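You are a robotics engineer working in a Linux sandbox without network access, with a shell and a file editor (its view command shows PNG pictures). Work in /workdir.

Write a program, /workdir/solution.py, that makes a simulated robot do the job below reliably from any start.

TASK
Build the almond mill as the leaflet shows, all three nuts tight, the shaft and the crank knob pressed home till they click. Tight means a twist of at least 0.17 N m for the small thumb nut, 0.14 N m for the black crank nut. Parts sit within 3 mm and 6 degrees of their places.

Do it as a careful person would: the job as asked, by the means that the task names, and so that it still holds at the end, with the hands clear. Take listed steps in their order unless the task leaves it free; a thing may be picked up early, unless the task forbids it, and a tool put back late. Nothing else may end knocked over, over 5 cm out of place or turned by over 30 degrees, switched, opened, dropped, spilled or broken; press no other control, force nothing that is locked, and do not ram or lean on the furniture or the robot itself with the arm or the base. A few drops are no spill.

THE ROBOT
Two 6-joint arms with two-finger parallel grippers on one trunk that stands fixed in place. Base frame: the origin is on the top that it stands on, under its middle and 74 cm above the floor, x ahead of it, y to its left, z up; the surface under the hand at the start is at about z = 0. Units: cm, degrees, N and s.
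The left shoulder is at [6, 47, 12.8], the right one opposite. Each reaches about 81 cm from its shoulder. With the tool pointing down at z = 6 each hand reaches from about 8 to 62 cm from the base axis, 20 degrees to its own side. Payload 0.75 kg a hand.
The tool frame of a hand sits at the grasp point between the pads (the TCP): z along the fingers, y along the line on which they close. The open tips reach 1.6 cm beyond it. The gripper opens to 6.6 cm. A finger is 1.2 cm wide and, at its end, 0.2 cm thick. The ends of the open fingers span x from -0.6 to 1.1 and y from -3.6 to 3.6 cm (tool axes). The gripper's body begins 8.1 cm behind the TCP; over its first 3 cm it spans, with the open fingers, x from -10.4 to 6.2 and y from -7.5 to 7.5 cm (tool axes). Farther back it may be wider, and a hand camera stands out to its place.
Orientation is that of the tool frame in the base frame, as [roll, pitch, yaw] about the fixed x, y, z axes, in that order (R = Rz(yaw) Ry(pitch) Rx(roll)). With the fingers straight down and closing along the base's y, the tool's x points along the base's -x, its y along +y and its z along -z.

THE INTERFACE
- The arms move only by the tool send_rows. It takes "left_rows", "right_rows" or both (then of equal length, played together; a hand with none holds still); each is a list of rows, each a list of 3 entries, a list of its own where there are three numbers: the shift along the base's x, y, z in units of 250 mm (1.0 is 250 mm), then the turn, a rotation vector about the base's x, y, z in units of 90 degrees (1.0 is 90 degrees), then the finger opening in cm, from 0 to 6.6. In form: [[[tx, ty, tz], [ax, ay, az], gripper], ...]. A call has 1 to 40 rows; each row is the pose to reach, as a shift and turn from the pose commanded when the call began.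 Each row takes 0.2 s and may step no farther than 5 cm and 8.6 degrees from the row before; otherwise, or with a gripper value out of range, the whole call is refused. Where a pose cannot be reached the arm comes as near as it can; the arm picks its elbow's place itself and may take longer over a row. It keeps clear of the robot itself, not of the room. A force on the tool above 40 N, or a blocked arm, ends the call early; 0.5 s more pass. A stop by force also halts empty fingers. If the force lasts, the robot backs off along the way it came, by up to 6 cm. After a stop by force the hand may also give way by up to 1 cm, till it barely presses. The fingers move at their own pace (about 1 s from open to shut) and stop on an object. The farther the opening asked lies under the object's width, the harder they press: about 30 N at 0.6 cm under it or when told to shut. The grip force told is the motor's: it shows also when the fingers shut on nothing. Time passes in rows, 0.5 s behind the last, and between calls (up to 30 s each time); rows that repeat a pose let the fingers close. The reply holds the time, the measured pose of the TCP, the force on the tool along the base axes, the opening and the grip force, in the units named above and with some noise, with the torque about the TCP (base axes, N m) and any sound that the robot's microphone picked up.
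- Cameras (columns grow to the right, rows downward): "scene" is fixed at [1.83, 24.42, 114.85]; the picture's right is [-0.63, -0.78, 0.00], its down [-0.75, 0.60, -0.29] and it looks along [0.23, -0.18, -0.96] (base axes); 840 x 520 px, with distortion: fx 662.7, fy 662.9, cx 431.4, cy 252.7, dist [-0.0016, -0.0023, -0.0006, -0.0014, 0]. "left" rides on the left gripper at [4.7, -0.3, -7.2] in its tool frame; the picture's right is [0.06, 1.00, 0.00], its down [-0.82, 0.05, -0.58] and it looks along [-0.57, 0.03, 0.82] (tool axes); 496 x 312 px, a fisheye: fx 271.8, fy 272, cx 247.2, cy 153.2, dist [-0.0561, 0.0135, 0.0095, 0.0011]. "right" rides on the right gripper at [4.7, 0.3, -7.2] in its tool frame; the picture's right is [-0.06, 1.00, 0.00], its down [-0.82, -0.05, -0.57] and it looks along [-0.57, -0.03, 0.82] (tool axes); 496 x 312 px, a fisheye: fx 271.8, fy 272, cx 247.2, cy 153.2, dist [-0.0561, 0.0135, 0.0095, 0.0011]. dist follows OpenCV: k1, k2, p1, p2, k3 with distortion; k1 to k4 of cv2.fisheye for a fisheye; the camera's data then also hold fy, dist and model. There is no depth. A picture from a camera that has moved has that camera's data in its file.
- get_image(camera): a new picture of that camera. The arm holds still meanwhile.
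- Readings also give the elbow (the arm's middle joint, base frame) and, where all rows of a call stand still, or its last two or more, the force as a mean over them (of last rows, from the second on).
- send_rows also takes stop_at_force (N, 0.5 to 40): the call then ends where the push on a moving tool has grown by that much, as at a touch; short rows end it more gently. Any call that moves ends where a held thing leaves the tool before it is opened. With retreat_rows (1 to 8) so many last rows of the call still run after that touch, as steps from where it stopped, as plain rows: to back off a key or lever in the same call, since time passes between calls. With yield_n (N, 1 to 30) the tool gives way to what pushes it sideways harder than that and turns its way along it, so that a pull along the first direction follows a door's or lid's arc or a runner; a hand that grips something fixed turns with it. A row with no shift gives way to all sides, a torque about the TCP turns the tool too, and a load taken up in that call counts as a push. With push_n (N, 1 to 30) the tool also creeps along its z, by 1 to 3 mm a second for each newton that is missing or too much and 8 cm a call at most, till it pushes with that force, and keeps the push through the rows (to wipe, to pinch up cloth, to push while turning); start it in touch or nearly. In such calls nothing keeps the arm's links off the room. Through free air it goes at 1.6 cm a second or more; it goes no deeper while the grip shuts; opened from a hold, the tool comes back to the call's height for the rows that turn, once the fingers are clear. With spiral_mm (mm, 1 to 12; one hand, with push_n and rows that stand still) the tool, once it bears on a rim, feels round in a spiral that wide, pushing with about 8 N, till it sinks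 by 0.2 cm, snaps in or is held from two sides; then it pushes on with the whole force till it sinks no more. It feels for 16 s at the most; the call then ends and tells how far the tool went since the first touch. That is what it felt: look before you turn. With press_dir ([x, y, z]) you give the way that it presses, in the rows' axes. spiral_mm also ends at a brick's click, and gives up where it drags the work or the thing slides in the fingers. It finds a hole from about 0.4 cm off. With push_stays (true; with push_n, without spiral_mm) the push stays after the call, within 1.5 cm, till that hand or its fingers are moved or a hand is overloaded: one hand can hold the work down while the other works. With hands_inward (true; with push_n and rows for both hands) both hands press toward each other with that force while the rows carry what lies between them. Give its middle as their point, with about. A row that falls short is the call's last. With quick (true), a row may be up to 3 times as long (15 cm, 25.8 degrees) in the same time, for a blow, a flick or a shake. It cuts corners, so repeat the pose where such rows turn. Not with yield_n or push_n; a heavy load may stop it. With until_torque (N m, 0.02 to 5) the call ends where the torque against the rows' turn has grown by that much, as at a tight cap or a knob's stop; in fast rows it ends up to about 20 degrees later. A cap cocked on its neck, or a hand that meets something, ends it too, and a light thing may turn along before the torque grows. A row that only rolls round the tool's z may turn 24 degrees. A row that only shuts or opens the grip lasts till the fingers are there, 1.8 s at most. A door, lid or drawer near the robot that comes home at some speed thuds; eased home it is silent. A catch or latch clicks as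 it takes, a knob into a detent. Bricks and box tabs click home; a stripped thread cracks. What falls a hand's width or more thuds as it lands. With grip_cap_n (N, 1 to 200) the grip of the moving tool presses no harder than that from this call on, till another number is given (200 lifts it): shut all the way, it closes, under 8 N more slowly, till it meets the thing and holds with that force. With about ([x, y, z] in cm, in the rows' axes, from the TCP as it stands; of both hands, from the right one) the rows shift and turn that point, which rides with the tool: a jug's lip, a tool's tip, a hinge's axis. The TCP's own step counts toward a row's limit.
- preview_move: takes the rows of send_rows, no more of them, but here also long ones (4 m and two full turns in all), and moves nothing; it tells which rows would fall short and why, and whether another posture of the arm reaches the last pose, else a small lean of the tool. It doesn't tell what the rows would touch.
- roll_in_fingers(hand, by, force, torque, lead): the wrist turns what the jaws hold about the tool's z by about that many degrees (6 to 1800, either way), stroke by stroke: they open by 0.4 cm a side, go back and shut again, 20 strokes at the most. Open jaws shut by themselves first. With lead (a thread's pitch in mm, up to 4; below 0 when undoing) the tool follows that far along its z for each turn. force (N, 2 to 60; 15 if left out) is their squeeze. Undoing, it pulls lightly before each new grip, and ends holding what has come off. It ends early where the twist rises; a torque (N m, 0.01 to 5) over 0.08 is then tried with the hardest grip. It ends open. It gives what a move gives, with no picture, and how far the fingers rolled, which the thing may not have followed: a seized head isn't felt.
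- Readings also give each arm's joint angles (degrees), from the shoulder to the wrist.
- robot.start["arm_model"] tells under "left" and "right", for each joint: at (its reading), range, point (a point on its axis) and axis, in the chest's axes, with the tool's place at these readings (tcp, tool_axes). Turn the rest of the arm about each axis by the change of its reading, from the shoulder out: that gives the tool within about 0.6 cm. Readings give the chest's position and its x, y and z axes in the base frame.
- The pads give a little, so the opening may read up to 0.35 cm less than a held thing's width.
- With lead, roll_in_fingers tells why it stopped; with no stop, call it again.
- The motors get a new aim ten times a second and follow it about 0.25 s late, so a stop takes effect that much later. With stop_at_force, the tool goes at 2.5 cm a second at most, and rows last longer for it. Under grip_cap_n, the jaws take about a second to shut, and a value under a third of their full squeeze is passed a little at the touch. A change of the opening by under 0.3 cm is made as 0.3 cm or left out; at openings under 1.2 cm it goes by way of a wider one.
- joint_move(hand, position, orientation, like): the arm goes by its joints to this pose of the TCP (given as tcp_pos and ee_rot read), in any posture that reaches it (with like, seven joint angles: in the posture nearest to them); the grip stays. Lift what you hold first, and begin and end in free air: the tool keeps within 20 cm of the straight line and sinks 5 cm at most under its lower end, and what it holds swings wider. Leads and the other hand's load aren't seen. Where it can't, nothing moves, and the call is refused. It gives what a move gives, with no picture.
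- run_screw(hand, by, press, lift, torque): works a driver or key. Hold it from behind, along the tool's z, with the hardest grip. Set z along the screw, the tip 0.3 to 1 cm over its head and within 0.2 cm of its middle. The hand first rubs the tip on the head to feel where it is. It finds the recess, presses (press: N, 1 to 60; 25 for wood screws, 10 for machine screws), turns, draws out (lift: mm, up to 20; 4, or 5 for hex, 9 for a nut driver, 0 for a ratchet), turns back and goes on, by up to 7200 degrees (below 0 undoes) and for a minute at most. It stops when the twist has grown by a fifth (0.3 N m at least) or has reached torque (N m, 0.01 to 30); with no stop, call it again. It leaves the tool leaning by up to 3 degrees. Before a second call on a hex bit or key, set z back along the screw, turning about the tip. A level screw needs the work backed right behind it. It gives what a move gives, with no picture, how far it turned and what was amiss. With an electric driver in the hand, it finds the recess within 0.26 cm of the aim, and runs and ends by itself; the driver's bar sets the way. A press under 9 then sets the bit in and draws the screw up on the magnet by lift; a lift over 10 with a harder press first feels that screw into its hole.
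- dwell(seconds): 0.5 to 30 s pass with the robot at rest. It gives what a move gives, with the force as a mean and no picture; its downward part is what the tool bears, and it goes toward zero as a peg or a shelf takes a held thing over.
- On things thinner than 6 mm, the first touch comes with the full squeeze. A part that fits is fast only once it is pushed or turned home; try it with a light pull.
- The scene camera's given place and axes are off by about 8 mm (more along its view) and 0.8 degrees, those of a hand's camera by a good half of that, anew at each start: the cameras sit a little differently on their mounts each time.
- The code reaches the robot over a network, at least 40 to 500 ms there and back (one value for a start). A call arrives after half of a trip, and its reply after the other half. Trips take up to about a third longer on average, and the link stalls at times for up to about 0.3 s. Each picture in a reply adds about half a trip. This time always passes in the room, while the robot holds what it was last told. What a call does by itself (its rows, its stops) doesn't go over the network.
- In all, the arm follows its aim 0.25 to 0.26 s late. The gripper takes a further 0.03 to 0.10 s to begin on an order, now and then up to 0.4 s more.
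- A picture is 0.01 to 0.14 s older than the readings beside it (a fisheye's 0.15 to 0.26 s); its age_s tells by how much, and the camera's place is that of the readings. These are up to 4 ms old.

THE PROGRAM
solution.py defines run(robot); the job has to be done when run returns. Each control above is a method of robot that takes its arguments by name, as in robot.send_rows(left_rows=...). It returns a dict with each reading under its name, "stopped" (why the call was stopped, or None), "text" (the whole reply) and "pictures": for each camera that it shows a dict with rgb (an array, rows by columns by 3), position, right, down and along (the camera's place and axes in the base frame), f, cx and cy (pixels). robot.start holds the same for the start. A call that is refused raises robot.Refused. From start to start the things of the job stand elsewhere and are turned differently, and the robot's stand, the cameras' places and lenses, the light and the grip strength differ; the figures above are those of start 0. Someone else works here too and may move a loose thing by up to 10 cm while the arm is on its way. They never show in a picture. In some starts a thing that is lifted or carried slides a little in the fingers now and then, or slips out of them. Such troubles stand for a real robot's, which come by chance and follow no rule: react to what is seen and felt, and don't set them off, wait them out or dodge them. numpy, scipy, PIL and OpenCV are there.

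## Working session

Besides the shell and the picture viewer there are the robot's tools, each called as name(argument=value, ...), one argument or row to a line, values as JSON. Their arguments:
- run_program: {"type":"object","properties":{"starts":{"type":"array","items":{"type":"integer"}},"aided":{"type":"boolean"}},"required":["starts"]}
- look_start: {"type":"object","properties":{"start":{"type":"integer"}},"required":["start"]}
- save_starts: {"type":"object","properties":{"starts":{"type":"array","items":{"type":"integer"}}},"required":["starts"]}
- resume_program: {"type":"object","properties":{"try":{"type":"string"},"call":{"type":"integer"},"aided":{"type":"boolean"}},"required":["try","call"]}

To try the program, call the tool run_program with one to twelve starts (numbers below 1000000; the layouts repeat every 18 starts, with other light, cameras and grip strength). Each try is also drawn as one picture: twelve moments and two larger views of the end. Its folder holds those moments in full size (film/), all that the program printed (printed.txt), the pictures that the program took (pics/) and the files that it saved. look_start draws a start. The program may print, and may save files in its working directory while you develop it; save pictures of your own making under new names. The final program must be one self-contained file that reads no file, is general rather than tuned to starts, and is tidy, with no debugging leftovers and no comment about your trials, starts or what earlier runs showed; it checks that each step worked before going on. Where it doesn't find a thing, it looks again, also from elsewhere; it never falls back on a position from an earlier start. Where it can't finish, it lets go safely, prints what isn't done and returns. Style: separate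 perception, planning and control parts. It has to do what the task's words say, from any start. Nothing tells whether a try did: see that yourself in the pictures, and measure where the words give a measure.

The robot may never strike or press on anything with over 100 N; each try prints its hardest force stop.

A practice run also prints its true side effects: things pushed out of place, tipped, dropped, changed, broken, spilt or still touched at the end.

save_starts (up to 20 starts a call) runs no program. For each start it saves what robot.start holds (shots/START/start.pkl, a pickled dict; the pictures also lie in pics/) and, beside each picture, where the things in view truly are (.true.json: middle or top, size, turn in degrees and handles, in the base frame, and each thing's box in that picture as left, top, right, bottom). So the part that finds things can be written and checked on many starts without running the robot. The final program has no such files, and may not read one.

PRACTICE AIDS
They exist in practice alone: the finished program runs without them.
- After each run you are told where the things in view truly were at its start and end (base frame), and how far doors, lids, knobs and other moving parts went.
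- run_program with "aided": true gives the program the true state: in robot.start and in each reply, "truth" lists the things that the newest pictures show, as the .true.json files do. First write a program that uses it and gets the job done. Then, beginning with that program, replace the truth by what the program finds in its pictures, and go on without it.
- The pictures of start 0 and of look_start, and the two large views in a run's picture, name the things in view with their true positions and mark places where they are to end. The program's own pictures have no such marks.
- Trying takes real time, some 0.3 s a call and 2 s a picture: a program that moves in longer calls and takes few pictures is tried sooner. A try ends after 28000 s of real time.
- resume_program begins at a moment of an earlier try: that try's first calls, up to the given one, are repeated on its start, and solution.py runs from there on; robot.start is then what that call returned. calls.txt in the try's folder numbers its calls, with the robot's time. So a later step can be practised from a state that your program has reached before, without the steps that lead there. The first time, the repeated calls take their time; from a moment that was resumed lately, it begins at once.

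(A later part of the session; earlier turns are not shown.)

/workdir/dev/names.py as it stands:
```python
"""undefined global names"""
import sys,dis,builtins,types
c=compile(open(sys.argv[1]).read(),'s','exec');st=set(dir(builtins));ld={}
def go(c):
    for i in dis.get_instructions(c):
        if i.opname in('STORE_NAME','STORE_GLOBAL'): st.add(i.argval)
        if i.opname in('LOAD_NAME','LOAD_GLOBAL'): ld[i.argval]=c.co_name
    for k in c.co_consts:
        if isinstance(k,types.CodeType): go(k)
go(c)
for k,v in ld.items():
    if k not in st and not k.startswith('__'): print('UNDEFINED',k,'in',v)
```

```bash
cd /workdir/dev; cat src/24_table.py
```

```text
CELL = 0.25
STOREY = 0.5
TABLE = ((-4.0, 70.0), (-42.0, 62.0))


def bell(offsets):
    return np.exp(-0.5 * (offsets ** 2).sum(-1))


class TableMap:
    """What views agree on about a stretch of the table, as if seen from straight above."""

    def __init__(self, views, screens=(), bounds=TABLE):
        axes = [np.arange(*span, CELL) for span in bounds]
        self.points = np.stack(np.meshgrid(*axes, [0.0], indexing="ij"), -1)[:, :, 0]
        self.views, self._edges = views, {}
        self.masks = {view: (view.clear & ~view.covered_by(screens)).astype(np.uint8)
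                      for view in views}

    def _from_above(self, view, level):
        """A view's tones on a level, and the cells that it shows there."""
        points = self.points + UP * level
        pixels = view.project(points).astype(np.float32)
        seen = cv2.remap(self.masks[view], pixels, None, cv2.INTER_NEAREST)
        seen = cv2.erode(seen, np.ones((3, 3), np.uint8)) * (unit(view.eye - points)[..., 2] > 0.5)
        return cv2.remap(view.tones, pixels, None, cv2.INTER_LINEAR), seen > 0

    @cached_property
    def looks(self):
        """Each cell's middling tones, against those of the bare table."""
        layers = []
        for view in self.views:
            tones, seen = self._from_above(view, 0.8)
            layers.append(np.where(seen[..., None], tones - view.table_tones, np.nan))
        ranked = np.sort(layers, axis=0)
        count = np.isfinite(ranked).sum(0)
        middles = np.array([np.maximum(count - 1, 0), count]) // 2
        return np.nan_to_num(np.take_along_axis(ranked, middles, 0).mean(0))

    def edges(self, storey):
        """The edges on a level, as complex numbers with twice the angle of their normal."""
        if storey not in self._edges:
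            total, weight = 0, 0.5
            for view in self.views:
                tones, seen = self._from_above(view, storey * STOREY)
                dx, dy = (cv2.Scharr(tones, cv2.CV_32F, *order) / 32 for order in ((0, 1), (1, 0)))
                doubled = ((dx + 1j * dy) ** 2).sum(2)
                total = total + seen * doubled / (np.abs(doubled) + 0.06 ** 2)
                weight = weight + seen
            self._edges[storey] = (total / weight).astype(np.complex64)
        return self._edges[storey]

    def covered(self, things, margin):
        """Mask of the cells on or near the things."""
        mask = np.zeros(self.points.shape[:2], np.uint8)
        for thing in things:
            cells = (apply(thing.pose, thing.kind.shape.hull) - self.points[0, 0])[:, 1::-1] / CELL
            cv2.fillConvexPoly(mask, cv2.convexHull(np.rint(cells).astype(np.int32)), 1)
        return cv2.distanceTransform(1 - mask, cv2.DIST_L2, 3) * CELL <= margin

    def likeness(self, kind, known):
        """How much the ground round each cell is coloured like a kind, known things left out."""
        look = np.array(kind.look)
        leeway = np.array([0.5, 0.08, 0.1]) + np.abs(look) * (0, 0.4, 0.4)
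        like = bell((self.looks - look) / leeway) * ~self.covered(known, 0.3)
        size = 1 + 2 * int(0.4 * (kind.shape.high - kind.shape.low)[:2].min() / CELL)
        return cv2.blur(like, (size, size)) * ~self.covered(known, 0.5)

    def matches(self, shape, cells, yaws):
        """How well a shape's upper edges fit with its middle on each cell, for each turn."""
        points, directions = shape.edges(1e3 * UP, 0.3 + shape.radius / 10)
        level = (np.abs(directions[:, 2]) < 0.8) & ~shape.hides(points + 0.01 * UP, 1e3 * UP)
        points = points[level] - shape.middle * (1, 1, 0)
        normals = unit(directions[level, :2]) @ (1j, 1)
        weights = (np.abs(normals ** 2 - normals[:, None] ** 2) < 0.7).sum(1) ** -0.5
        storeys, order = np.unique(np.rint(points[:, 2] / STOREY), return_inverse=True)
        margin = int(shape.radius / CELL) + 2
        edges = np.array([np.pad(self.edges(storey), margin) for storey in storeys])
        strides = np.array(edges.strides) // edges.itemsize
        halves = points[:, 0] > 0, points[:, 0] <= 0
        starts = (cells + margin) @ strides[1:]
        for yaw in yaws:
            steps = np.c_[order, np.rint(apply(turn_z(yaw), points)[:, :2] / CELL).astype(int)]
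            factors = normals ** 2 * np.exp(-2j * np.radians(yaw)) * weights
            yield np.minimum(*(sum(edges.take(starts + step) * complex(factor)
                                   for step, factor in zip(steps[half] @ strides, factors[half])).real
                               / weights[half].sum() for half in halves))

    def candidates(self, kind, count, known):
        """The likeliest poses of a kind beside the known things, each with its likeness."""
        shape, likeness = kind.shape, self.likeness(kind, known)
        possible = likeness > (0.3 if shape.radius > 6 and shape.height > 2.3 else 0.01)
        spots, likeness = self.points[possible], likeness[possible]
        yaws = np.arange(0, kind.period or 1, 4.0)
        scores = np.array(list(self.matches(shape, np.argwhere(possible), yaws)))
        best, found = scores.max(0) * (1 + likeness), []
        while len(found) < count and best.max(initial=0) > 0.1:
            index = best.argmax()
            middle = upright(spots[index], yaws[scores[:, index].argmax()])
            found.append((likeness[index], middle @ shift(*-shape.middle[:2])))
            best[norm(spots - spots[index]) < max(2, (shape.high - shape.low)[:2].min() / 3)] = 0
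        return found


def nearest_views(views, shape, pose, count=5):
    middle = apply(pose, shape.middle)
    shown = [view for view in views if view.shows(apply(pose, shape.hull), 0.2).mean() > 0.4]
    return sorted(shown, key=lambda view: norm(view.eye - middle))[:count]


def bodies_near(things, pose, but=None):
    return [thing.body for thing in things
            if thing is not but and flat_distance(thing.pose, pose) < 8 + thing.kind.shape.radius]


def best_quarter(views, kind, pose, others):
    """The best fit near a pose, among the quarter turns that cover about the same ground."""
    shape = kind.shape
    length, width, _ = shape.high - shape.low
    poses = [pose @ shift(*shape.middle) @ turn_z(yaw) @ shift(*-shape.middle)
             for yaw in range(0, kind.period or 1, 90 if abs(length - width) < 0.5 else 180)]
    return max((locate(views, shape, pose, 0.6, 3 * bool(kind.period), others) for pose in poses),
               key=lambda fit: fit.support)


def sightings(table, kind, count, known):
    """Things of a kind that the map's views may show beside the known ones, with their scores."""
    for likeness, pose in table.candidates(kind, count, known):
        views = nearest_views(table.views, kind.shape, pose)
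        if views:
            fit = best_quarter(views, kind, pose, bodies_near(known, pose))
            yield fit.support + 0.15 * likeness, Thing(kind, fit.pose)


def recognise(table, wanted, known, least=0.5):
    """One thing for each wanted kind that the map's views show beside the known things."""
    sites, offers = [], []
    for kind in dict.fromkeys(wanted):
        count = wanted.count(kind) + (4 if kind.shape.height < 4 else 1)
        for score, thing in sightings(table, kind, count, known):
            site = next((number for number, other in enumerate(sites)
                         if flat_distance(other, thing.pose) < 1.8), len(sites))
            sites[site:site + 1] = [thing.pose]
            offers.append((score, site, thing))
    scores, poses = np.zeros((len(wanted), len(sites))), {}
    for score, site, thing in sorted(offers, key=first):
        scores[[kind is thing.kind for kind in wanted], site] = score
        poses[thing.kind, site] = thing.pose
    return [Thing(wanted[row], poses[wanted[row], site])
            for row, site in zip(*linear_sum_assignment(-np.maximum(scores, least))) if scores[row, site] > least]


def slants(kind):
    """The motions about its middle by which a part may be propped up on another thing."""
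    if kind.standing is PANEL:
        return [turn_x(angle) for angle in range(-36, 49, 12)]
    if kind.righted is SHAFT:
        return [raised(turn_y(angle), abs(angle) / 10.5) for angle in range(-30, 31, 6)]
    return [shift()]


def tumbled_fit(views, kind, point, others):
    """The best fit of a kind that rests near a point, turned any way.

    A fit counts for less as it sinks into the table or other things, or leans on nothing.
    """
    shape, perches = kind.shape, kind.standing is PANEL
    size = norm(shape.hull[:, :2] - shape.middle[:2]).max()
    coarse = [view.shrunk(2 if size < 2.2 else 4) for view in views]
    step, within = 1.5 / coarse[0].scale(point), 4 if perches else np.clip(size / 2, 1.5, 3)
    middle = point + UP * (shape.middle[2] + perches)
    offsets = offsets_within(step, within, within, 1.4 * perches)
    yaws, found = np.arange(0, kind.period or 1, np.degrees(1.5 * step / size)), []
    for slant in slants(kind):
        free = offsets[clearance(others, middle + slant[:3, 3] + offsets) > 0.1]
        poses = [upright(middle, yaw) @ slant @ shift(*-shape.middle) for yaw in yaws if len(free)]
        found += search(coarse, shape, poses, free, others, keep=8, doubt=6 * size)
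    skin = shape.edges(1e3 * UP, 0.5)[0]
    bulk, best = np.vstack([skin, (skin + shape.middle) / 2]), Fit(shift(*point), 0.0, 0)
    for _, pose in sorted(found, key=lambda entry: 0.003 * tilt_of(entry[1]) - entry[0])[:24]:
        lift, lean = (1, 8) if perches or tilt_of(pose) > 1 else (0.03, 0.3)
        fit = refine(views, shape, pose, (1, 1, lift, lean, lean, 8 * bool(kind.period)), others,
                     shift(*shape.middle), reach=7)
        aligned, _ = search(views, shape, [fit.pose], np.zeros((1, 3)), others, doubt=40)[0]
        points = apply(fit.pose, bulk)
        gaps, sunk = clearance(others, points), point[2] - points[:, 2].min()
        fit.support = ((fit.support + aligned) / 2 - 0.6 * np.mean(gaps < -0.1)
                       - 0.06 * (tilt_of(fit.pose) > 2 and gaps.min() > 0.6 and not perches)
                       - 0.25 * max(0, sunk - 0.4 if perches else abs(sunk) - 0.08))
        if fit.support > best.support and tilt_of(fit.pose) < 50:
            best = fit
    return best


def identify(views, guess, known):
    """How a part lies near where it is guessed to be: a score, and the thing.

    A fallen part shows fainter edges than an upright one does, which is made up for.
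    """
    others, options = bodies_near(known, guess.pose), []
    for kind in attitudes(guess.kind.standing):
        level = guess.pose[2, 3] * (kind is SHAFT)
        fit = tumbled_fit(views, kind, np.array([*guess.middle[:2], level]), others)
        options.append((fit.support + 0.06 * bool(kind.righted), Thing(kind, fit.pose)))
    best = max(options, key=first)[1]; log('IDENT', best.kind.name, len(views), *['%.0f:%.2f' % (tilt_of(t.kind.lie), s) for s, t in options], show(best.kind.standing, best.pose @ best.kind.lie), truth(best.kind, best.pose)); [mark(view, best.kind.standing, best.pose @ best.kind.lie) for view in views]  #D
    return max(options, key=first)


def find_leaflet(points):
    """The leaning board on which most features lie, with its prop, as a list of one thing or none."""
    points = points[points[:, 2] > 2]
    if len(points) < 60:
        return []
    a, b, c = np.random.default_rng(0).choice(points, (3, 200))
    normals = unit(np.cross(b - a, c - a))
    near = (np.abs(((points - a[:, None]) * normals[:, None]).sum(2)) < 0.4) & (norm(normals) > 0.5)[:, None]
    points = points[near[near.sum(1).argmax()]]
    normal = np.linalg.svd(points - points.mean(0), full_matrices=False)[2][2]
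    normal *= np.sign(normal[2])
    across = unit(np.cross(UP, normal))
    pose = make_pose(points.mean(0), np.c_[across, np.cross(normal, across), normal])
    low, high = np.percentile(apply(inverse(pose), points), (0.3, 99.7), axis=0)
    board = block(low[0] - 2, high[0] + 2, -pose[2, 3] / pose[2, 1], high[1] + 2.5, -12, 0.2)
    return [Thing(Kind("leaflet", SILVER, Shape(board)), pose)]


class Clutter:
    """How high things may stand that are neither bare table nor known, cm by cm."""

    CORNER, STEP = np.array([-10.0, -60.0]), 1.5

    def __init__(self, views, things):
        axes = np.arange(self.CORNER[0], 75), np.arange(self.CORNER[1], 66), np.arange(1, 14) * self.STEP
        points = np.stack(np.meshgrid(*axes, indexing="ij"), -1)
        shown = free = 0
        for view in views:
            pixels = view.project(points).astype(np.float32).reshape(len(points), -1, 2)
            masks = np.dstack([view.clear, self._accounted_for(view, things)]).astype(np.uint8)
            marks = cv2.remap(masks, pixels, None, cv2.INTER_NEAREST).reshape(*points.shape[:3], 2)
            steep = unit(view.eye - points)[..., 2] > 0.6
            shown, free = shown + marks[..., 0] * steep, free + marks[..., 1] * steep
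        self.heights = np.cumprod((free <= 0.2 * shown) & (shown > 0), axis=2).sum(2) * self.STEP

    @staticmethod
    def _accounted_for(view, things):
        busy = cv2.GaussianBlur(view.edge_maps.max(0), (0, 0), 2)
        odd = ((bell((view.tones - view.table_tones) / (0.45, 0.08, 0.08)) < 0.5)
               | (busy > np.median(busy[view.clear]) + 0.22))
        known = cv2.dilate(view.covered_by(things).astype(np.uint8), np.ones((11, 11), np.uint8))
        odd = (odd & (known == 0) | ~view.clear).astype(np.uint8)
        disc = cv2.getStructuringElement(cv2.MORPH_ELLIPSE, (31, 31))
        return cv2.morphologyEx(odd, cv2.MORPH_CLOSE, disc) == 0

    def __call__(self, points):
        """From 0 for a point clear of the clutter to 1 for a point well inside it."""
        heights = map_coordinates(self.heights, (points[:, :2] - self.CORNER).T, order=1)
        return np.clip((1.2 * heights - points[:, 2]) / 4, 0, 1)
```

```bash
cd /workdir/dev; cat src/30_plan.py
```

```text
# ======================================================================================
# PLANNING
# ======================================================================================

FARTHEST = 0.985
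# How far arm and hand may stand out sideways beyond the shoulder, where no camera looks.
OVERHANG = 11.5
# With its hand nearer to the shoulder than this, the robot may find its own body in the way.
NEAREST = 19.0
# How far before a thing a level hand stops to look at it.
STANDOFF = 6.0
# The cost from which on a hand would surely run into something.
HOPELESS = 25.0
FITTER = "left"
TILTS = (0, 7, -7, 15, -15, 25, -25, 33, -33, 40, -40, 45, -45, 50, -50)


@dataclass
class Choice:
    """A grip with its tilt, the tool's pose for it, and how much speaks against it.

    into: the kind as which the thing is to be put down.
    placing: the tool's pose in that kind's axes.
    """

    cost: float
    hand: str
    grip: Grip
    tilt: float
    tool: np.ndarray
    into: Kind = None
    placing: np.ndarray = None

    @property
    def stance(self):
        """The tool's pose in the part's axes."""
        return self.grip.tool(self.tilt)


NO_CHOICE = Choice(np.inf, None, None, 0, None)


class Planner:
    """Chooses grips, places and ways that the arms reach and that touch nothing."""

    def __init__(self, kinematics, things):
        self.kinematics, self.things = kinematics, things
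        self.clutter = lambda points: np.zeros(len(points))
        self.nearest, self.failures = NEAREST - 2, []

    def posture_cost(self, hand, tool, roll=100):
        arm = self.kinematics[hand]
        angles = arm.solve(tool)
        if angles is None:
            return np.inf
        room = np.minimum(angles - arm.limits[:, 0], arm.limits[:, 1] - angles)
        stretch = norm(arm.wrist(tool)) / (arm.upper + arm.fore)
        if (room.min() < 5 or stretch > FARTHEST or angles[4] < 15 or abs(angles[3]) > roll
                or angles[2] > 152 or arm.hand_gap(tool) < self.nearest
                or max(arm.overhang(angles), arm.hand_overhang(tool)) > OVERHANG):
            return np.inf
        return (max(0, stretch - 0.89) ** 2 * 400 + max(0, 35 - angles[4]) / 20
                + max(0, 20 - room.min()) / 15 + abs(angles[5]) / 400 + abs(angles[3]) / 200
                + max(0, arm.overhang(angles) - OVERHANG + 2) / 2
                + max(0, NEAREST - arm.hand_gap(tool)) ** 2 / 2)

    def contact_cost(self, points, margin, ignored=()):
        """Grows as the points come nearer than the margin to a thing."""
        gaps = []
        for thing in self.things:
            shape, pose = thing.body
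            near = norm(points[:, :2] - pose[:2, 3]) < shape.radius + margin + 1
            if near.any() and thing not in ignored:
                gaps.append(shape.clearance(apply(inverse(pose), points[near])).min())
        return float(np.sum(np.maximum(0, 1 - np.array(gaps) / margin) ** 2))

    def obstruction(self, tools, points, margin, ignored=()):
        """How much things and clutter are in the way of points that ride through tool poses."""
        swept = np.vstack([apply(tool, points) for tool in tools])
        return self.contact_cost(swept, margin, ignored) + self.clutter(swept).max()

    def tool_cost(self, hand, tool, opening, rise, ignored=()):
        """What speaks against a tool pose and against the way straight up from it."""
        cost = max(self.posture_cost(hand, tool), self.posture_cost(hand, raised(tool, rise)))
        if not np.isfinite(cost):
            return cost
        body, roots, fingers = (apply(tool, points) for points in (
            HAND_POINTS, both_fingers(FINGER_ROOT, opening), both_fingers(FINGER_POINTS, opening)))
        worked_on = self.mill_under(apply(tool, PAD))
        return (cost + 8 * self.contact_cost(body, 2.0, worked_on) + 2 * self.contact_cost(body, 0.1)
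                + 8 * self.contact_cost(roots, 1.8, [*ignored, *worked_on])
                + 3 * self.contact_cost(fingers, 0.8, [*ignored, *worked_on])
                + 6 * max(0, 1.5 - body[:, 2].min()) ** 2
                + 6 * self.clutter(np.vstack([body, fingers])).max()
                + 2 * sum(norm(apply(tool, HAND_POINTS[0]) - apply(failure, HAND_POINTS[0])) < 4
                          for failure in self.failures))

    def mill_under(self, point):
        """The mill's parts, if the point is over its base."""
        mill = [thing for thing in self.things if thing.fitted]
        over = any(np.abs(apply(inverse(thing.pose), point)[:2]).max() < BASE.shape.high[0]
                   for thing in mill if thing.kind is BASE)
        return mill if over else []

    def best_turn(self, hand, kind, pose, held, opening, rise, ignored=()):
        """The best tool pose, with its cost, among the turns that leave a part looking alike."""
        tools = [pose @ turn_z(yaw) @ held for yaw in range(0, 360, kind.period or 15)]
        return min(((self.tool_cost(hand, tool, opening, rise, ignored), tool) for tool in tools),
                   key=first)

    def transfer(self, hand, thing, goal, rise, into=None, tilt_cost=0.12):
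        """The best grip with which one hand takes a thing from its place to a goal."""
        best, into = NO_CHOICE, into or thing.kind
        for tilt, grip in itertools.product(TILTS, thing.kind.grips):
            held = grip.tool(tilt)
            placing = into.lie @ inverse(thing.kind.lie) @ held
            steepest = max(abs(tilt), tilt_of(placing @ DOWN))
            cost = steepest * tilt_cost if steepest < max(TILTS) + 1 else np.inf
            if cost < best.cost:
                taking, tool = self.best_turn(hand, thing.kind, thing.pose, held, grip.opening,
                                              4.0, [thing])
                cost += taking
            if cost < best.cost:
                cost += self.best_turn(hand, into, goal, placing, grip.width + 0.8, rise, [thing])[0]
            if cost < best.cost:
                best = Choice(cost, hand, grip, tilt, tool, into, placing)
        return best

    def pinch(self, thing, grip, guide):
        """The best way for a level hand to take a thing and its guide between its fingers."""
        best = NO_CHOICE
        for hand, lean, yaw in itertools.product(HANDS, (90, -90), range(0, 360, 10)):
            grip = replace(grip, lean=lean, yaw=yaw)
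            way = [thing.pose @ grip.tool(0) @ shift(z=-back) for back in (0, STANDOFF / 2, STANDOFF)]
            cost = max(self.posture_cost(hand, tool, roll=150) for tool in (*way, raised(way[-1], 8)))
            if cost < best.cost:
                cost += 8 * self.obstruction(way, OPEN_HAND, 1.5, [thing, guide])
            if cost < best.cost:
                best = Choice(cost, hand, grip, 0, way[0])
        return best

    def free_spots(self, thing, hand, into):
        """Points where a hand can set a thing down for the fitting hand, the best first."""
        spots = np.array([(*thing.middle[:2], 0)]
                         + [(x, y, 0) for x in range(14, 46, 2) for y in range(-8, 46, 2)])
        shape, room = into.shape, np.full(len(spots), 5.0)
        radius = norm(shape.hull[:, :2] - shape.middle[:2]).max()
        for other in self.things:
            if other is not thing:
                clearance = other.kind.shape.clearance(apply(inverse(other.pose), spots + UP / 2))
                room = np.minimum(room, clearance - radius - min(other.kind.shape.height, 10) / 4)
        reaches = np.array([norm(spots[:, :2] - self.kinematics[name].shoulder[:2])
                            for name in (hand, FITTER)])
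        costs = (norm(spots - thing.pose[:3, 3]) / 15 + (5 - room) ** 2 / 5
                 + np.maximum(0, np.abs(reaches - 43) - 11).sum(0))
        costs[0] *= into is thing.kind
        usable = (room > 0) & (self.clutter(spots) < 0.1)
        while usable.any():
            spot = spots[np.where(usable, costs, np.inf).argmin()]
            usable &= norm(spots - spot) > 4
            yield spot

    def stagings(self, thing, into):
        """Ways to set a thing down on a free place, each as a cost, a choice and a pose."""
        fallen, least = thing.kind.righted is not None, np.inf
        yaws = yaw_of(thing.pose) + np.arange(0, into.period * fallen or 1, 45)
        for rank, *spots in zip(range(10 if fallen else 4),
                                *(self.free_spots(thing, hand, into) for hand in HANDS)):
            if least <= rank:
                break
            for (hand, spot), yaw in itertools.product(zip(HANDS, spots), yaws):
                pose = upright(spot, yaw) @ shift(*-into.shape.middle[:2])
                choice = self.transfer(hand, thing, pose, 3.0, into, tilt_cost=0.05)
                least = min(least, choice.cost + 0.3 * rank)
                yield choice.cost + 0.3 * rank, choice, pose

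    def staging(self, thing):
        """A choice and a free place that bring a thing nearer to how the fitting hand takes it."""
        options = self.stagings(thing, thing.kind.righted or thing.kind)
        return min(options, key=first, default=(np.inf, NO_CHOICE, None))[1:]

    def delivery(self, thing, goal, rise):
        """How to take a thing toward its goal: a choice, and a place if it has to stop between."""
        if thing.kind.righted:
            return self.righting(thing, goal, rise)
        direct = self.transfer(FITTER, thing, goal, rise)
        if direct.cost > (6 if thing.kind is PANEL else 0.8) and thing.kind is not SHAFT:
            staged, spot = self.staging(thing)
            if np.isfinite(staged.cost):
                second = self.transfer(FITTER, Thing(thing.kind, spot), goal, rise)
                if staged.cost + second.cost + 0.5 < direct.cost:
                    return staged, spot
        return direct, None

    def righting(self, thing, goal, rise):
        """The delivery of a fallen part; where it is hard to turn, it is first laid elsewhere."""
        into, later = thing.kind.righted, copy(self)
        later.things = [other for other in self.things if other is not thing]

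        def cost_at(pose):
            laid = Thing(thing.kind, pose)
            if into is SHAFT:
                return later.transfer(FITTER, laid, goal, rise, into, 0.05).cost
            return min(later.transfer(hand, laid, pose, 3, into, 0.05).cost for hand in HANDS)

        if into is SHAFT:
            choice, spot = self.transfer(FITTER, thing, goal, rise, into, 0.05), None
        else:
            choice, spot = self.staging(thing)
        options = [(choice.cost + 5 * (tilt_of(thing.pose) > 8), choice, spot)]
        if options[0][0] > 5:
            options += [(cost + cost_at(pose) + 1, choice, pose)
                        for cost, choice, pose in self.stagings(thing, thing.kind) if cost < HOPELESS]
        return min(options, key=first)[1:]

    def hemmed_in(self, base):
        """The loose parts that would be hard to get at beside the mill, as it is by their step."""
        seats, later = {BASE: base.pose}, copy(self)
        for step in LEAFLET:
            for thing in self.things:
                if (thing.kind is step.kind and not thing.kind.rest
                        and flat_distance(thing.pose, base.pose) < 18
                        and later.staging(thing)[0].cost > max(3, self.staging(thing)[0].cost + 1.5)):
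                    yield thing
            seats[step.kind] = seats[step.guide] @ step.seat
            later.things = later.things + [Thing(step.kind, seats[step.kind])]

    def slide(self, base):
        """A post by which to draw the base nearer, and the shift; none if it stands near enough."""
        arm = self.kinematics[FITTER]
        posts = sorted((base.pose @ shift(x, y) for x in (-5.3, 5.3) for y in (-5.3, 5.3)),
                       key=lambda post: norm(post[:3, 3] - arm.shoulder))
        if norm(arm.wrist(raised(posts[-1] @ DOWN, 10))) < 0.955 * (arm.upper + arm.fore):
            return None, None
        toward = unit((arm.shoulder - base.pose[:3, 3]) * (1, 1, 0))
        foot = apply(base.pose, grid(((-7.8, 7.8), (-7.8, 7.8), (0.5, 0.5)), 0.8))
        shifts = [length * apply(turn_z(angle), toward)
                  for length in (4.2, 3.6, 3.0, 2.4) for angle in range(-50, 51, 10)]
        best = max(shifts, key=lambda step: step @ toward - 4 * self.contact_cost(foot + step, 1.0, [base]))
        return Thing(POST, posts[0]), shift(*best)

    def vantage(self, hands, point, distance, liking):
        """A hand and a tool pose from which its camera has a point between the open fingers."""
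        best = (HOPELESS / 3, None, None)
        for farther, tilt, hand, yaw in itertools.product((0, 3, 7, 12), (10, -10, 30, -25), hands,
                                                          range(0, 360, 20)):
            back = distance + farther
            tool = shift(*point) @ turn_z(yaw) @ turn_y(tilt) @ DOWN @ shift(0.4 * back - 3, 0, -back)
            cost = farther / 5 + abs(tilt - 10) / 40 + liking(tool)
            if cost < best[0]:
                cost += self.tool_cost(hand, tool, WIDEST, 0)
            if cost < best[0]:
                way = [self.within_reach(hand, raised(tool, rise)) for rise in (0, 4, 8, 12)]
                if self.obstruction(way, OPEN_HAND, 1.5) < 0.3:
                    best = cost, hand, tool
        return best[1:]

    def overview(self, hand, tool, turns=(75, -75, 45, -45, 0)):
        """A pose above a tool pose at which the open hand, turned aside, is clear of all things."""
        options = []
        for turn, rise in itertools.product(turns, np.arange(3, 13, 1.5)):
            pose = raised(tool, rise) @ turn_z(turn)
            x, y = (inverse(pose) @ tool)[:2, 3]
            pose = self.within_reach(hand, pose @ shift(max(0, x - 1.5), y))
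            options.append((self.obstruction([pose], OPEN_HAND, 1.5) + rise / 100
                            + max(0, 2 - apply(pose, OPEN_HAND)[:, 2].min())
                            + max(0, abs((inverse(pose) @ tool)[1, 3]) - 1) / 6
                            - abs(turn) / 400 + min(self.posture_cost(hand, pose), 20) / 10, pose))
        return min(options, key=first)[1]

    def twist_range(self, hand, tool, opening):
        """The longest span of the last joint's angles in which the hand touches nothing."""
        arm = self.kinematics[hand]
        angles = arm.solve(self.within_reach(hand, tool))

        def free(twist_angle):
            points = apply(arm.forward(np.r_[angles[:5], twist_angle]),
                           np.vstack([HAND_POINTS, both_fingers(FINGER_ROOT, opening)]))
            return self.contact_cost(points, 1.0) == 0

        twists = np.linspace(*(arm.limits[5] + (22, -22)), 32)
        span = max((list(run) for clear, run in itertools.groupby(twists, free) if clear),
                   key=len, default=twists)
        return span[0], span[-1]

    def within_reach(self, hand, tool):
        """The pose, moved to or from the shoulder as far as the arm needs it."""
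        arm = self.kinematics[hand]
        longest = FARTHEST * (arm.upper + arm.fore)
        tool = raised(tool, min(0, longest - 5 - arm.wrist(tool)[2]))
        wrist = arm.wrist(tool)
        outward = unit(wrist[:2])
        tool = shift(*outward * min(0, np.sqrt(longest ** 2 - wrist[2] ** 2) - norm(wrist[:2]))) @ tool
        angles = arm.solve(tool)
        while norm(arm.wrist(tool)) < longest and (
                angles is None or angles[1] < 0 and arm.overhang(angles) > OVERHANG
                or arm.hand_gap(tool) < self.nearest + 2.5):
            tool = shift(*outward / 4) @ tool
            angles = arm.solve(tool)
        tool = arm.forward(np.clip(angles, arm.limits[:, 0] + 3, arm.limits[:, 1] - 3))
        return shift(y=np.sign(arm.shoulder[1]) * min(0, OVERHANG - arm.hand_overhang(tool))) @ tool

    def route(self, hand, start, end, opening, load=None, ignored=()):
        """Poses that lead up, across and down; load: points carried, in the tool's axes."""
        arm = self.kinematics[hand]
        points = np.vstack([HAND_POINTS[::3], both_fingers(FINGER_POINTS[::2], opening)]
                           + ([] if load is None else [load]))
        options = []
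        lowest = min(start[2, 3], end[2, 3])
        for level in np.arange(lowest, max(lowest + 4, 36), 2.5):
            ends = [[self.within_reach(hand, raised(pose, rise))
                     for rise in np.linspace(0, max(0, level - pose[2, 3]), 6)]
                    for pose in (start, end)]
            here, there = (arm.solve(column[-1]) for column in ends)
            count = int(np.abs((there - here) * (1, 1, 1, 0.5, 0.5, 0.3)).max() / 2.5) + 3
            across = [self.within_reach(hand, arm.forward(angles))
                      for angles in np.linspace(here, there, count)]
            swept = np.vstack([apply(pose, points) for pose in across])
            cost = (self.contact_cost(swept, 3.0, ignored) + self.clutter(swept).max()
                    + max(0, 3 - swept[:, 2].min()))
            options.append((cost + 0.004 * level, ends[0] + across + ends[1][::-1]))
            if cost < 0.01:
                break
        return min(options, key=first)[1]
```

```bash
cd /workdir/dev; cat ed.py; cat mk.sh; for m in black ruff autopep8 yapf pyflakes pycodestyle; do python3 -c "import $m" 2>/dev/null && echo have $m; done; for f in src/*.py; do awk -v f=${f#src/} 'length>100 && !/#D *$/ {print substr(f,1,2)":"FNR":"$0}' $f; done; grep -n '#D' src/*.py | grep -vE ':\s+(log\(|mark\(|checkpoint\(|for .*: log\()' | cut -c1-140
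```

```text
import glob
def f(n): return glob.glob(f'/workdir/dev/src/{n}_*.py')[0]
def rep(n,a,b,cnt=1):
    p=f(n) if isinstance(n,int) else n;s=open(p).read();assert s.count(a)>=1,('missing',a[:60]);assert cnt!=1 or s.count(a)==1,('many',a[:60]);open(p,'w').write(s.replace(a,b))
def span(n,a,b,new):
    p=f(n) if isinstance(n,int) else n;s=open(p).read();assert s.count(a)==1,(s.count(a),a);i=s.index(a);j=s.index(b,i+1) if b else len(s);open(p,'w').write(s[:i]+new+s[j:])
#!/bin/bash
cd /workdir/dev; cat src/*.py "$@" > ../solution.py; python3 names.py ../solution.py; date
15:31:        return (np.sign(self.shoulder[1]) * (apply(pose, HAND_POINTS)[:, 1] - self.shoulder[1])).max()
17:118:SPACER = Kind("copper spacer", COPPER, Shape(_tube(0.47, 1.08, 0, 0.8)), grips=(Grip((0, 0, 0.75), 2.2),))
17:175:    kinds += [_fallen(SHAFT, turn_y(90), *(Grip((0, 0, height), 0.8) for height in (5.6, 3.4, 8.2)))]
17:186:    return kinds + [on_end, _fallen(on_end, turn_x(90), Grip((0, 0, 2.5), 5.0, lean=90), period=180)]
18:48:    Step(SHAFT, DECK, shift(z=0.45), 1.15, 2.0, stop=0.75, thrust=Grip((0, 0, 2.4), 0.8, spare=3.2)),
20:54:        view.rgb = cv2.resize(self.rgb, None, fx=1 / factor, fy=1 / factor, interpolation=cv2.INTER_AREA)
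22:115:        return poses[sure, 0, :3, 3] + first[sure] * (reach[sure] / norm(normal[sure]) ** 2)[:, None]
22:121:                     if (edges := edge_sightings(view, thing, bodies_near(things, thing.pose, thing)))]
24:87:                                   for step, factor in zip(steps[half] @ strides, factors[half])).real
24:151:            for row, site in zip(*linear_sum_assignment(-np.maximum(scores, least))) if scores[row, site] > least]
24:211:    """The leaning board on which most features lie, with its prop, as a list of one thing or none."""
24:217:    near = (np.abs(((points - a[:, None]) * normals[:, None]).sum(2)) < 0.4) & (norm(normals) > 0.5)[:, None]
24:234:        axes = np.arange(self.CORNER[0], 75), np.arange(self.CORNER[1], 66), np.arange(1, 14) * self.STEP
30:90:        return (cost + 8 * self.contact_cost(body, 2.0, worked_on) + 2 * self.contact_cost(body, 0.1)
30:124:                cost += self.best_turn(hand, into, goal, placing, grip.width + 0.8, rise, [thing])[0]
30:134:            way = [thing.pose @ grip.tool(0) @ shift(z=-back) for back in (0, STANDOFF / 2, STANDOFF)]
30:135:            cost = max(self.posture_cost(hand, tool, roll=150) for tool in (*way, raised(way[-1], 8)))
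30:213:                        for cost, choice, pose in self.stagings(thing, thing.kind) if cost < HOPELESS]
30:223:                        and later.staging(thing)[0].cost > max(3, self.staging(thing)[0].cost + 1.5)):
30:239:        best = max(shifts, key=lambda step: step @ toward - 4 * self.contact_cost(foot + step, 1.0, [base]))
30:248:            tool = shift(*point) @ turn_z(yaw) @ turn_y(tilt) @ DOWN @ shift(0.4 * back - 3, 0, -back)
30:293:        tool = shift(*outward * min(0, np.sqrt(longest ** 2 - wrist[2] ** 2) - norm(wrist[:2]))) @ tool
40:133:                       orientation=Rotation.from_matrix(pose[:3, :3]).as_euler("xyz", True).tolist(),
40:229:                          np.linspace(aim[5], twist_angle, count + 1)[1:]], touching=True, **options)
45:74:        wrists = [arm.kinematics.wrist(arm.kinematics.forward(at_gate + lead)) for lead in (0, give)]
45:145:        """Shuts the fingers at the goal; a little higher if they touch the table or a wider part."""
45:264:        """Tells by the twist, or by the fingers' rolling off to a side, that the nut has stopped."""
50:65:        """Looks from near by at a part's middle and ends; gives a score and the thing as it lies."""
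50:68:        points = [apply(guess.pose, shape.middle + (share * sizes[0], 0, 0)) for share in (0, -0.35, 0.35)]
50:87:                 for attitude in attitudes(kind) for score, thing in sightings(table, attitude, 3, known)]
50:89:        return [thing for score, thing in sorted(found, key=first, reverse=True)[:4] if score > SURE]
50:152:            fit = locate(views, rival.kind.shape, thing.pose, 0.3, 0, self.others(thing), lift=0.005)
50:163:        rises = [rise for rise in (arm.tool[2, 3] - tool[2, 3] - 1, height + 2) if rise >= height + 2]
50:164:        arm.follow([self.planner.within_reach(arm.hand, raised(tool, rise)) for rise in rises], pace=2)
50:199:        _, pushed = search([view], thing.kind.shape, [thing.pose], offsets_within(0.04, 0.4, 0.4), others)[0]
50:200:        near, far = (refine([view], thing.kind.shape, pose, (across, 1, 0.001, 0.05, 0.05, 3), others, pads, reach)
50:214:                                 for poses, offsets in (([hold.pose], slides), (swings, np.zeros((1, 3))))]
50:219:        doubts = (0, 0.05 if far else 0.15, 0.07 if max(shape.radius, shape.height / 2) > 3 else 0.15)
50:332:        others = [thing.body for thing in self.things if thing.fitted and thing.kind not in (CRANK, KNOB)]
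50:403:        things = [thing for thing in self.things if thing.kind.standing is kind and not thing.fitted]
50:412:        fits = [locate(views, BASE.shape, base.pose @ turn_z(yaw), 1.5, 12, self.handler.others(base), 0.1)
50:445:        """Brings a part to its seat, by way of places between if it has to be righted or passed on."""
50:463:        """Takes a part to another place on the table; one that had fallen may roll or fall again."""
50:483:        thing.pose, thing.fitted, self.mounted[step] = self.mill.seat(step), True, (thing, choice, turn)
50:555:        leans = [goal @ turn_z(way) @ turn_x(lean) for way in range(0, 360, 10) for lean in (0, 3, 6)]
50:580:            _, pose = search(views, thing.kind.shape, [pose], offsets_within(0.08, *[within] * 3), others)[0]
50:614:            self.mill.inspect(thing.pose @ turn_z(yaw_of(inverse(thing.pose) @ arm.tool @ DOWN)) @ grip.tool(0))
50:615:            _, tool = self.planner.best_turn(FITTER, thing.kind, thing.pose, grip.tool(0), grip.opening, 1)
50:619:            arm.move(thing.pose @ turn_z(yaw_of(inverse(thing.pose) @ arm.tool @ DOWN)) @ raised(grip.tool(0), 0.4))
src/24_table.py:206:    best = max(options, key=first)[1]; log('IDENT', best.kind.name, len(views), *['%.0f:%.2f' % (tilt_of(t.kind.lie), s)
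```

```bash
cd /workdir/dev; grep -ah 'PLACED' ../runs/0{38,39,40,41}*/log.txt | python3 -c "
import sys,re,collections,numpy as np
d=collections.defaultdict(list)
for l in sys.stdin:
    m=re.match(r'\[\d+\] PLACED (.*?) sup ([\d.]+) (\d+) \[(.*?)\] \[(.*?)\]',l)
    d[m[1]].append([float(m[2]),int(m[3]),*map(float,m[4].split()),*map(float,m[5].split())])
for k,v in d.items():
    v=np.array(v);print(k,len(v),'sup',np.sort(v[:,0])[:5],'cnt',v[:,1].min(),'xy',np.sort(np.hypot(v[:,2],v[:,3]))[-3:].round(2),'z',np.sort(v[:,4])[-3:],'yaw',np.abs(v[:,7]).max())
"
```

```text
green deck plate 21 sup [0.65 0.66 0.66 0.68 0.69] cnt 1507.0 xy [0.2  0.2  0.22] z [0.07 0.09 0.11] yaw 0.56
side panel 53 sup [0.79 0.82 0.83 0.85 0.85] cnt 218.0 xy [0.2  0.2  0.22] z [0.05 0.07 0.11] yaw 0.77
meal drawer 17 sup [0.74 0.75 0.79 0.8  0.81] cnt 943.0 xy [0.1  0.11 0.11] z [0.   0.01 0.02] yaw 0.52
cone burr 16 sup [0.63 0.63 0.64 0.64 0.65] cnt 229.0 xy [0.09 0.1  0.12] z [-0.01 -0.    0.02] yaw 0.01
ring burr 16 sup [0.62 0.63 0.63 0.64 0.64] cnt 403.0 xy [0.11 0.13 0.16] z [-0.04  0.03  0.05] yaw 0.01
feed worm 16 sup [0.5  0.51 0.56 0.57 0.57] cnt 216.0 xy [0.16 0.17 0.24] z [0.18 0.26 0.4 ] yaw 0.02
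copper hopper 16 sup [0.84 0.85 0.85 0.85 0.85] cnt 743.0 xy [0.15 0.16 0.21] z [0.1  0.12 0.12] yaw 0.0
black bridge 19 sup [0.76 0.78 0.78 0.79 0.79] cnt 465.0 xy [0.09 0.14 0.15] z [0.06 0.07 0.09] yaw 0.98
brass bush 16 sup [0.76 0.77 0.77 0.77 0.79] cnt 125.0 xy [0.08 0.09 0.12] z [0.11 0.11 0.12] yaw 0.01
mill crank 16 sup [0.55 0.56 0.66 0.66 0.67] cnt 449.0 xy [0.1  0.11 0.11] z [0.18 0.19 0.2 ] yaw 1.16
copper spacer 16 sup [0.64 0.7  0.71 0.74 0.77] cnt 187.0 xy [0.08 0.08 0.12] z [0.23 0.28 0.35] yaw 0.03
```

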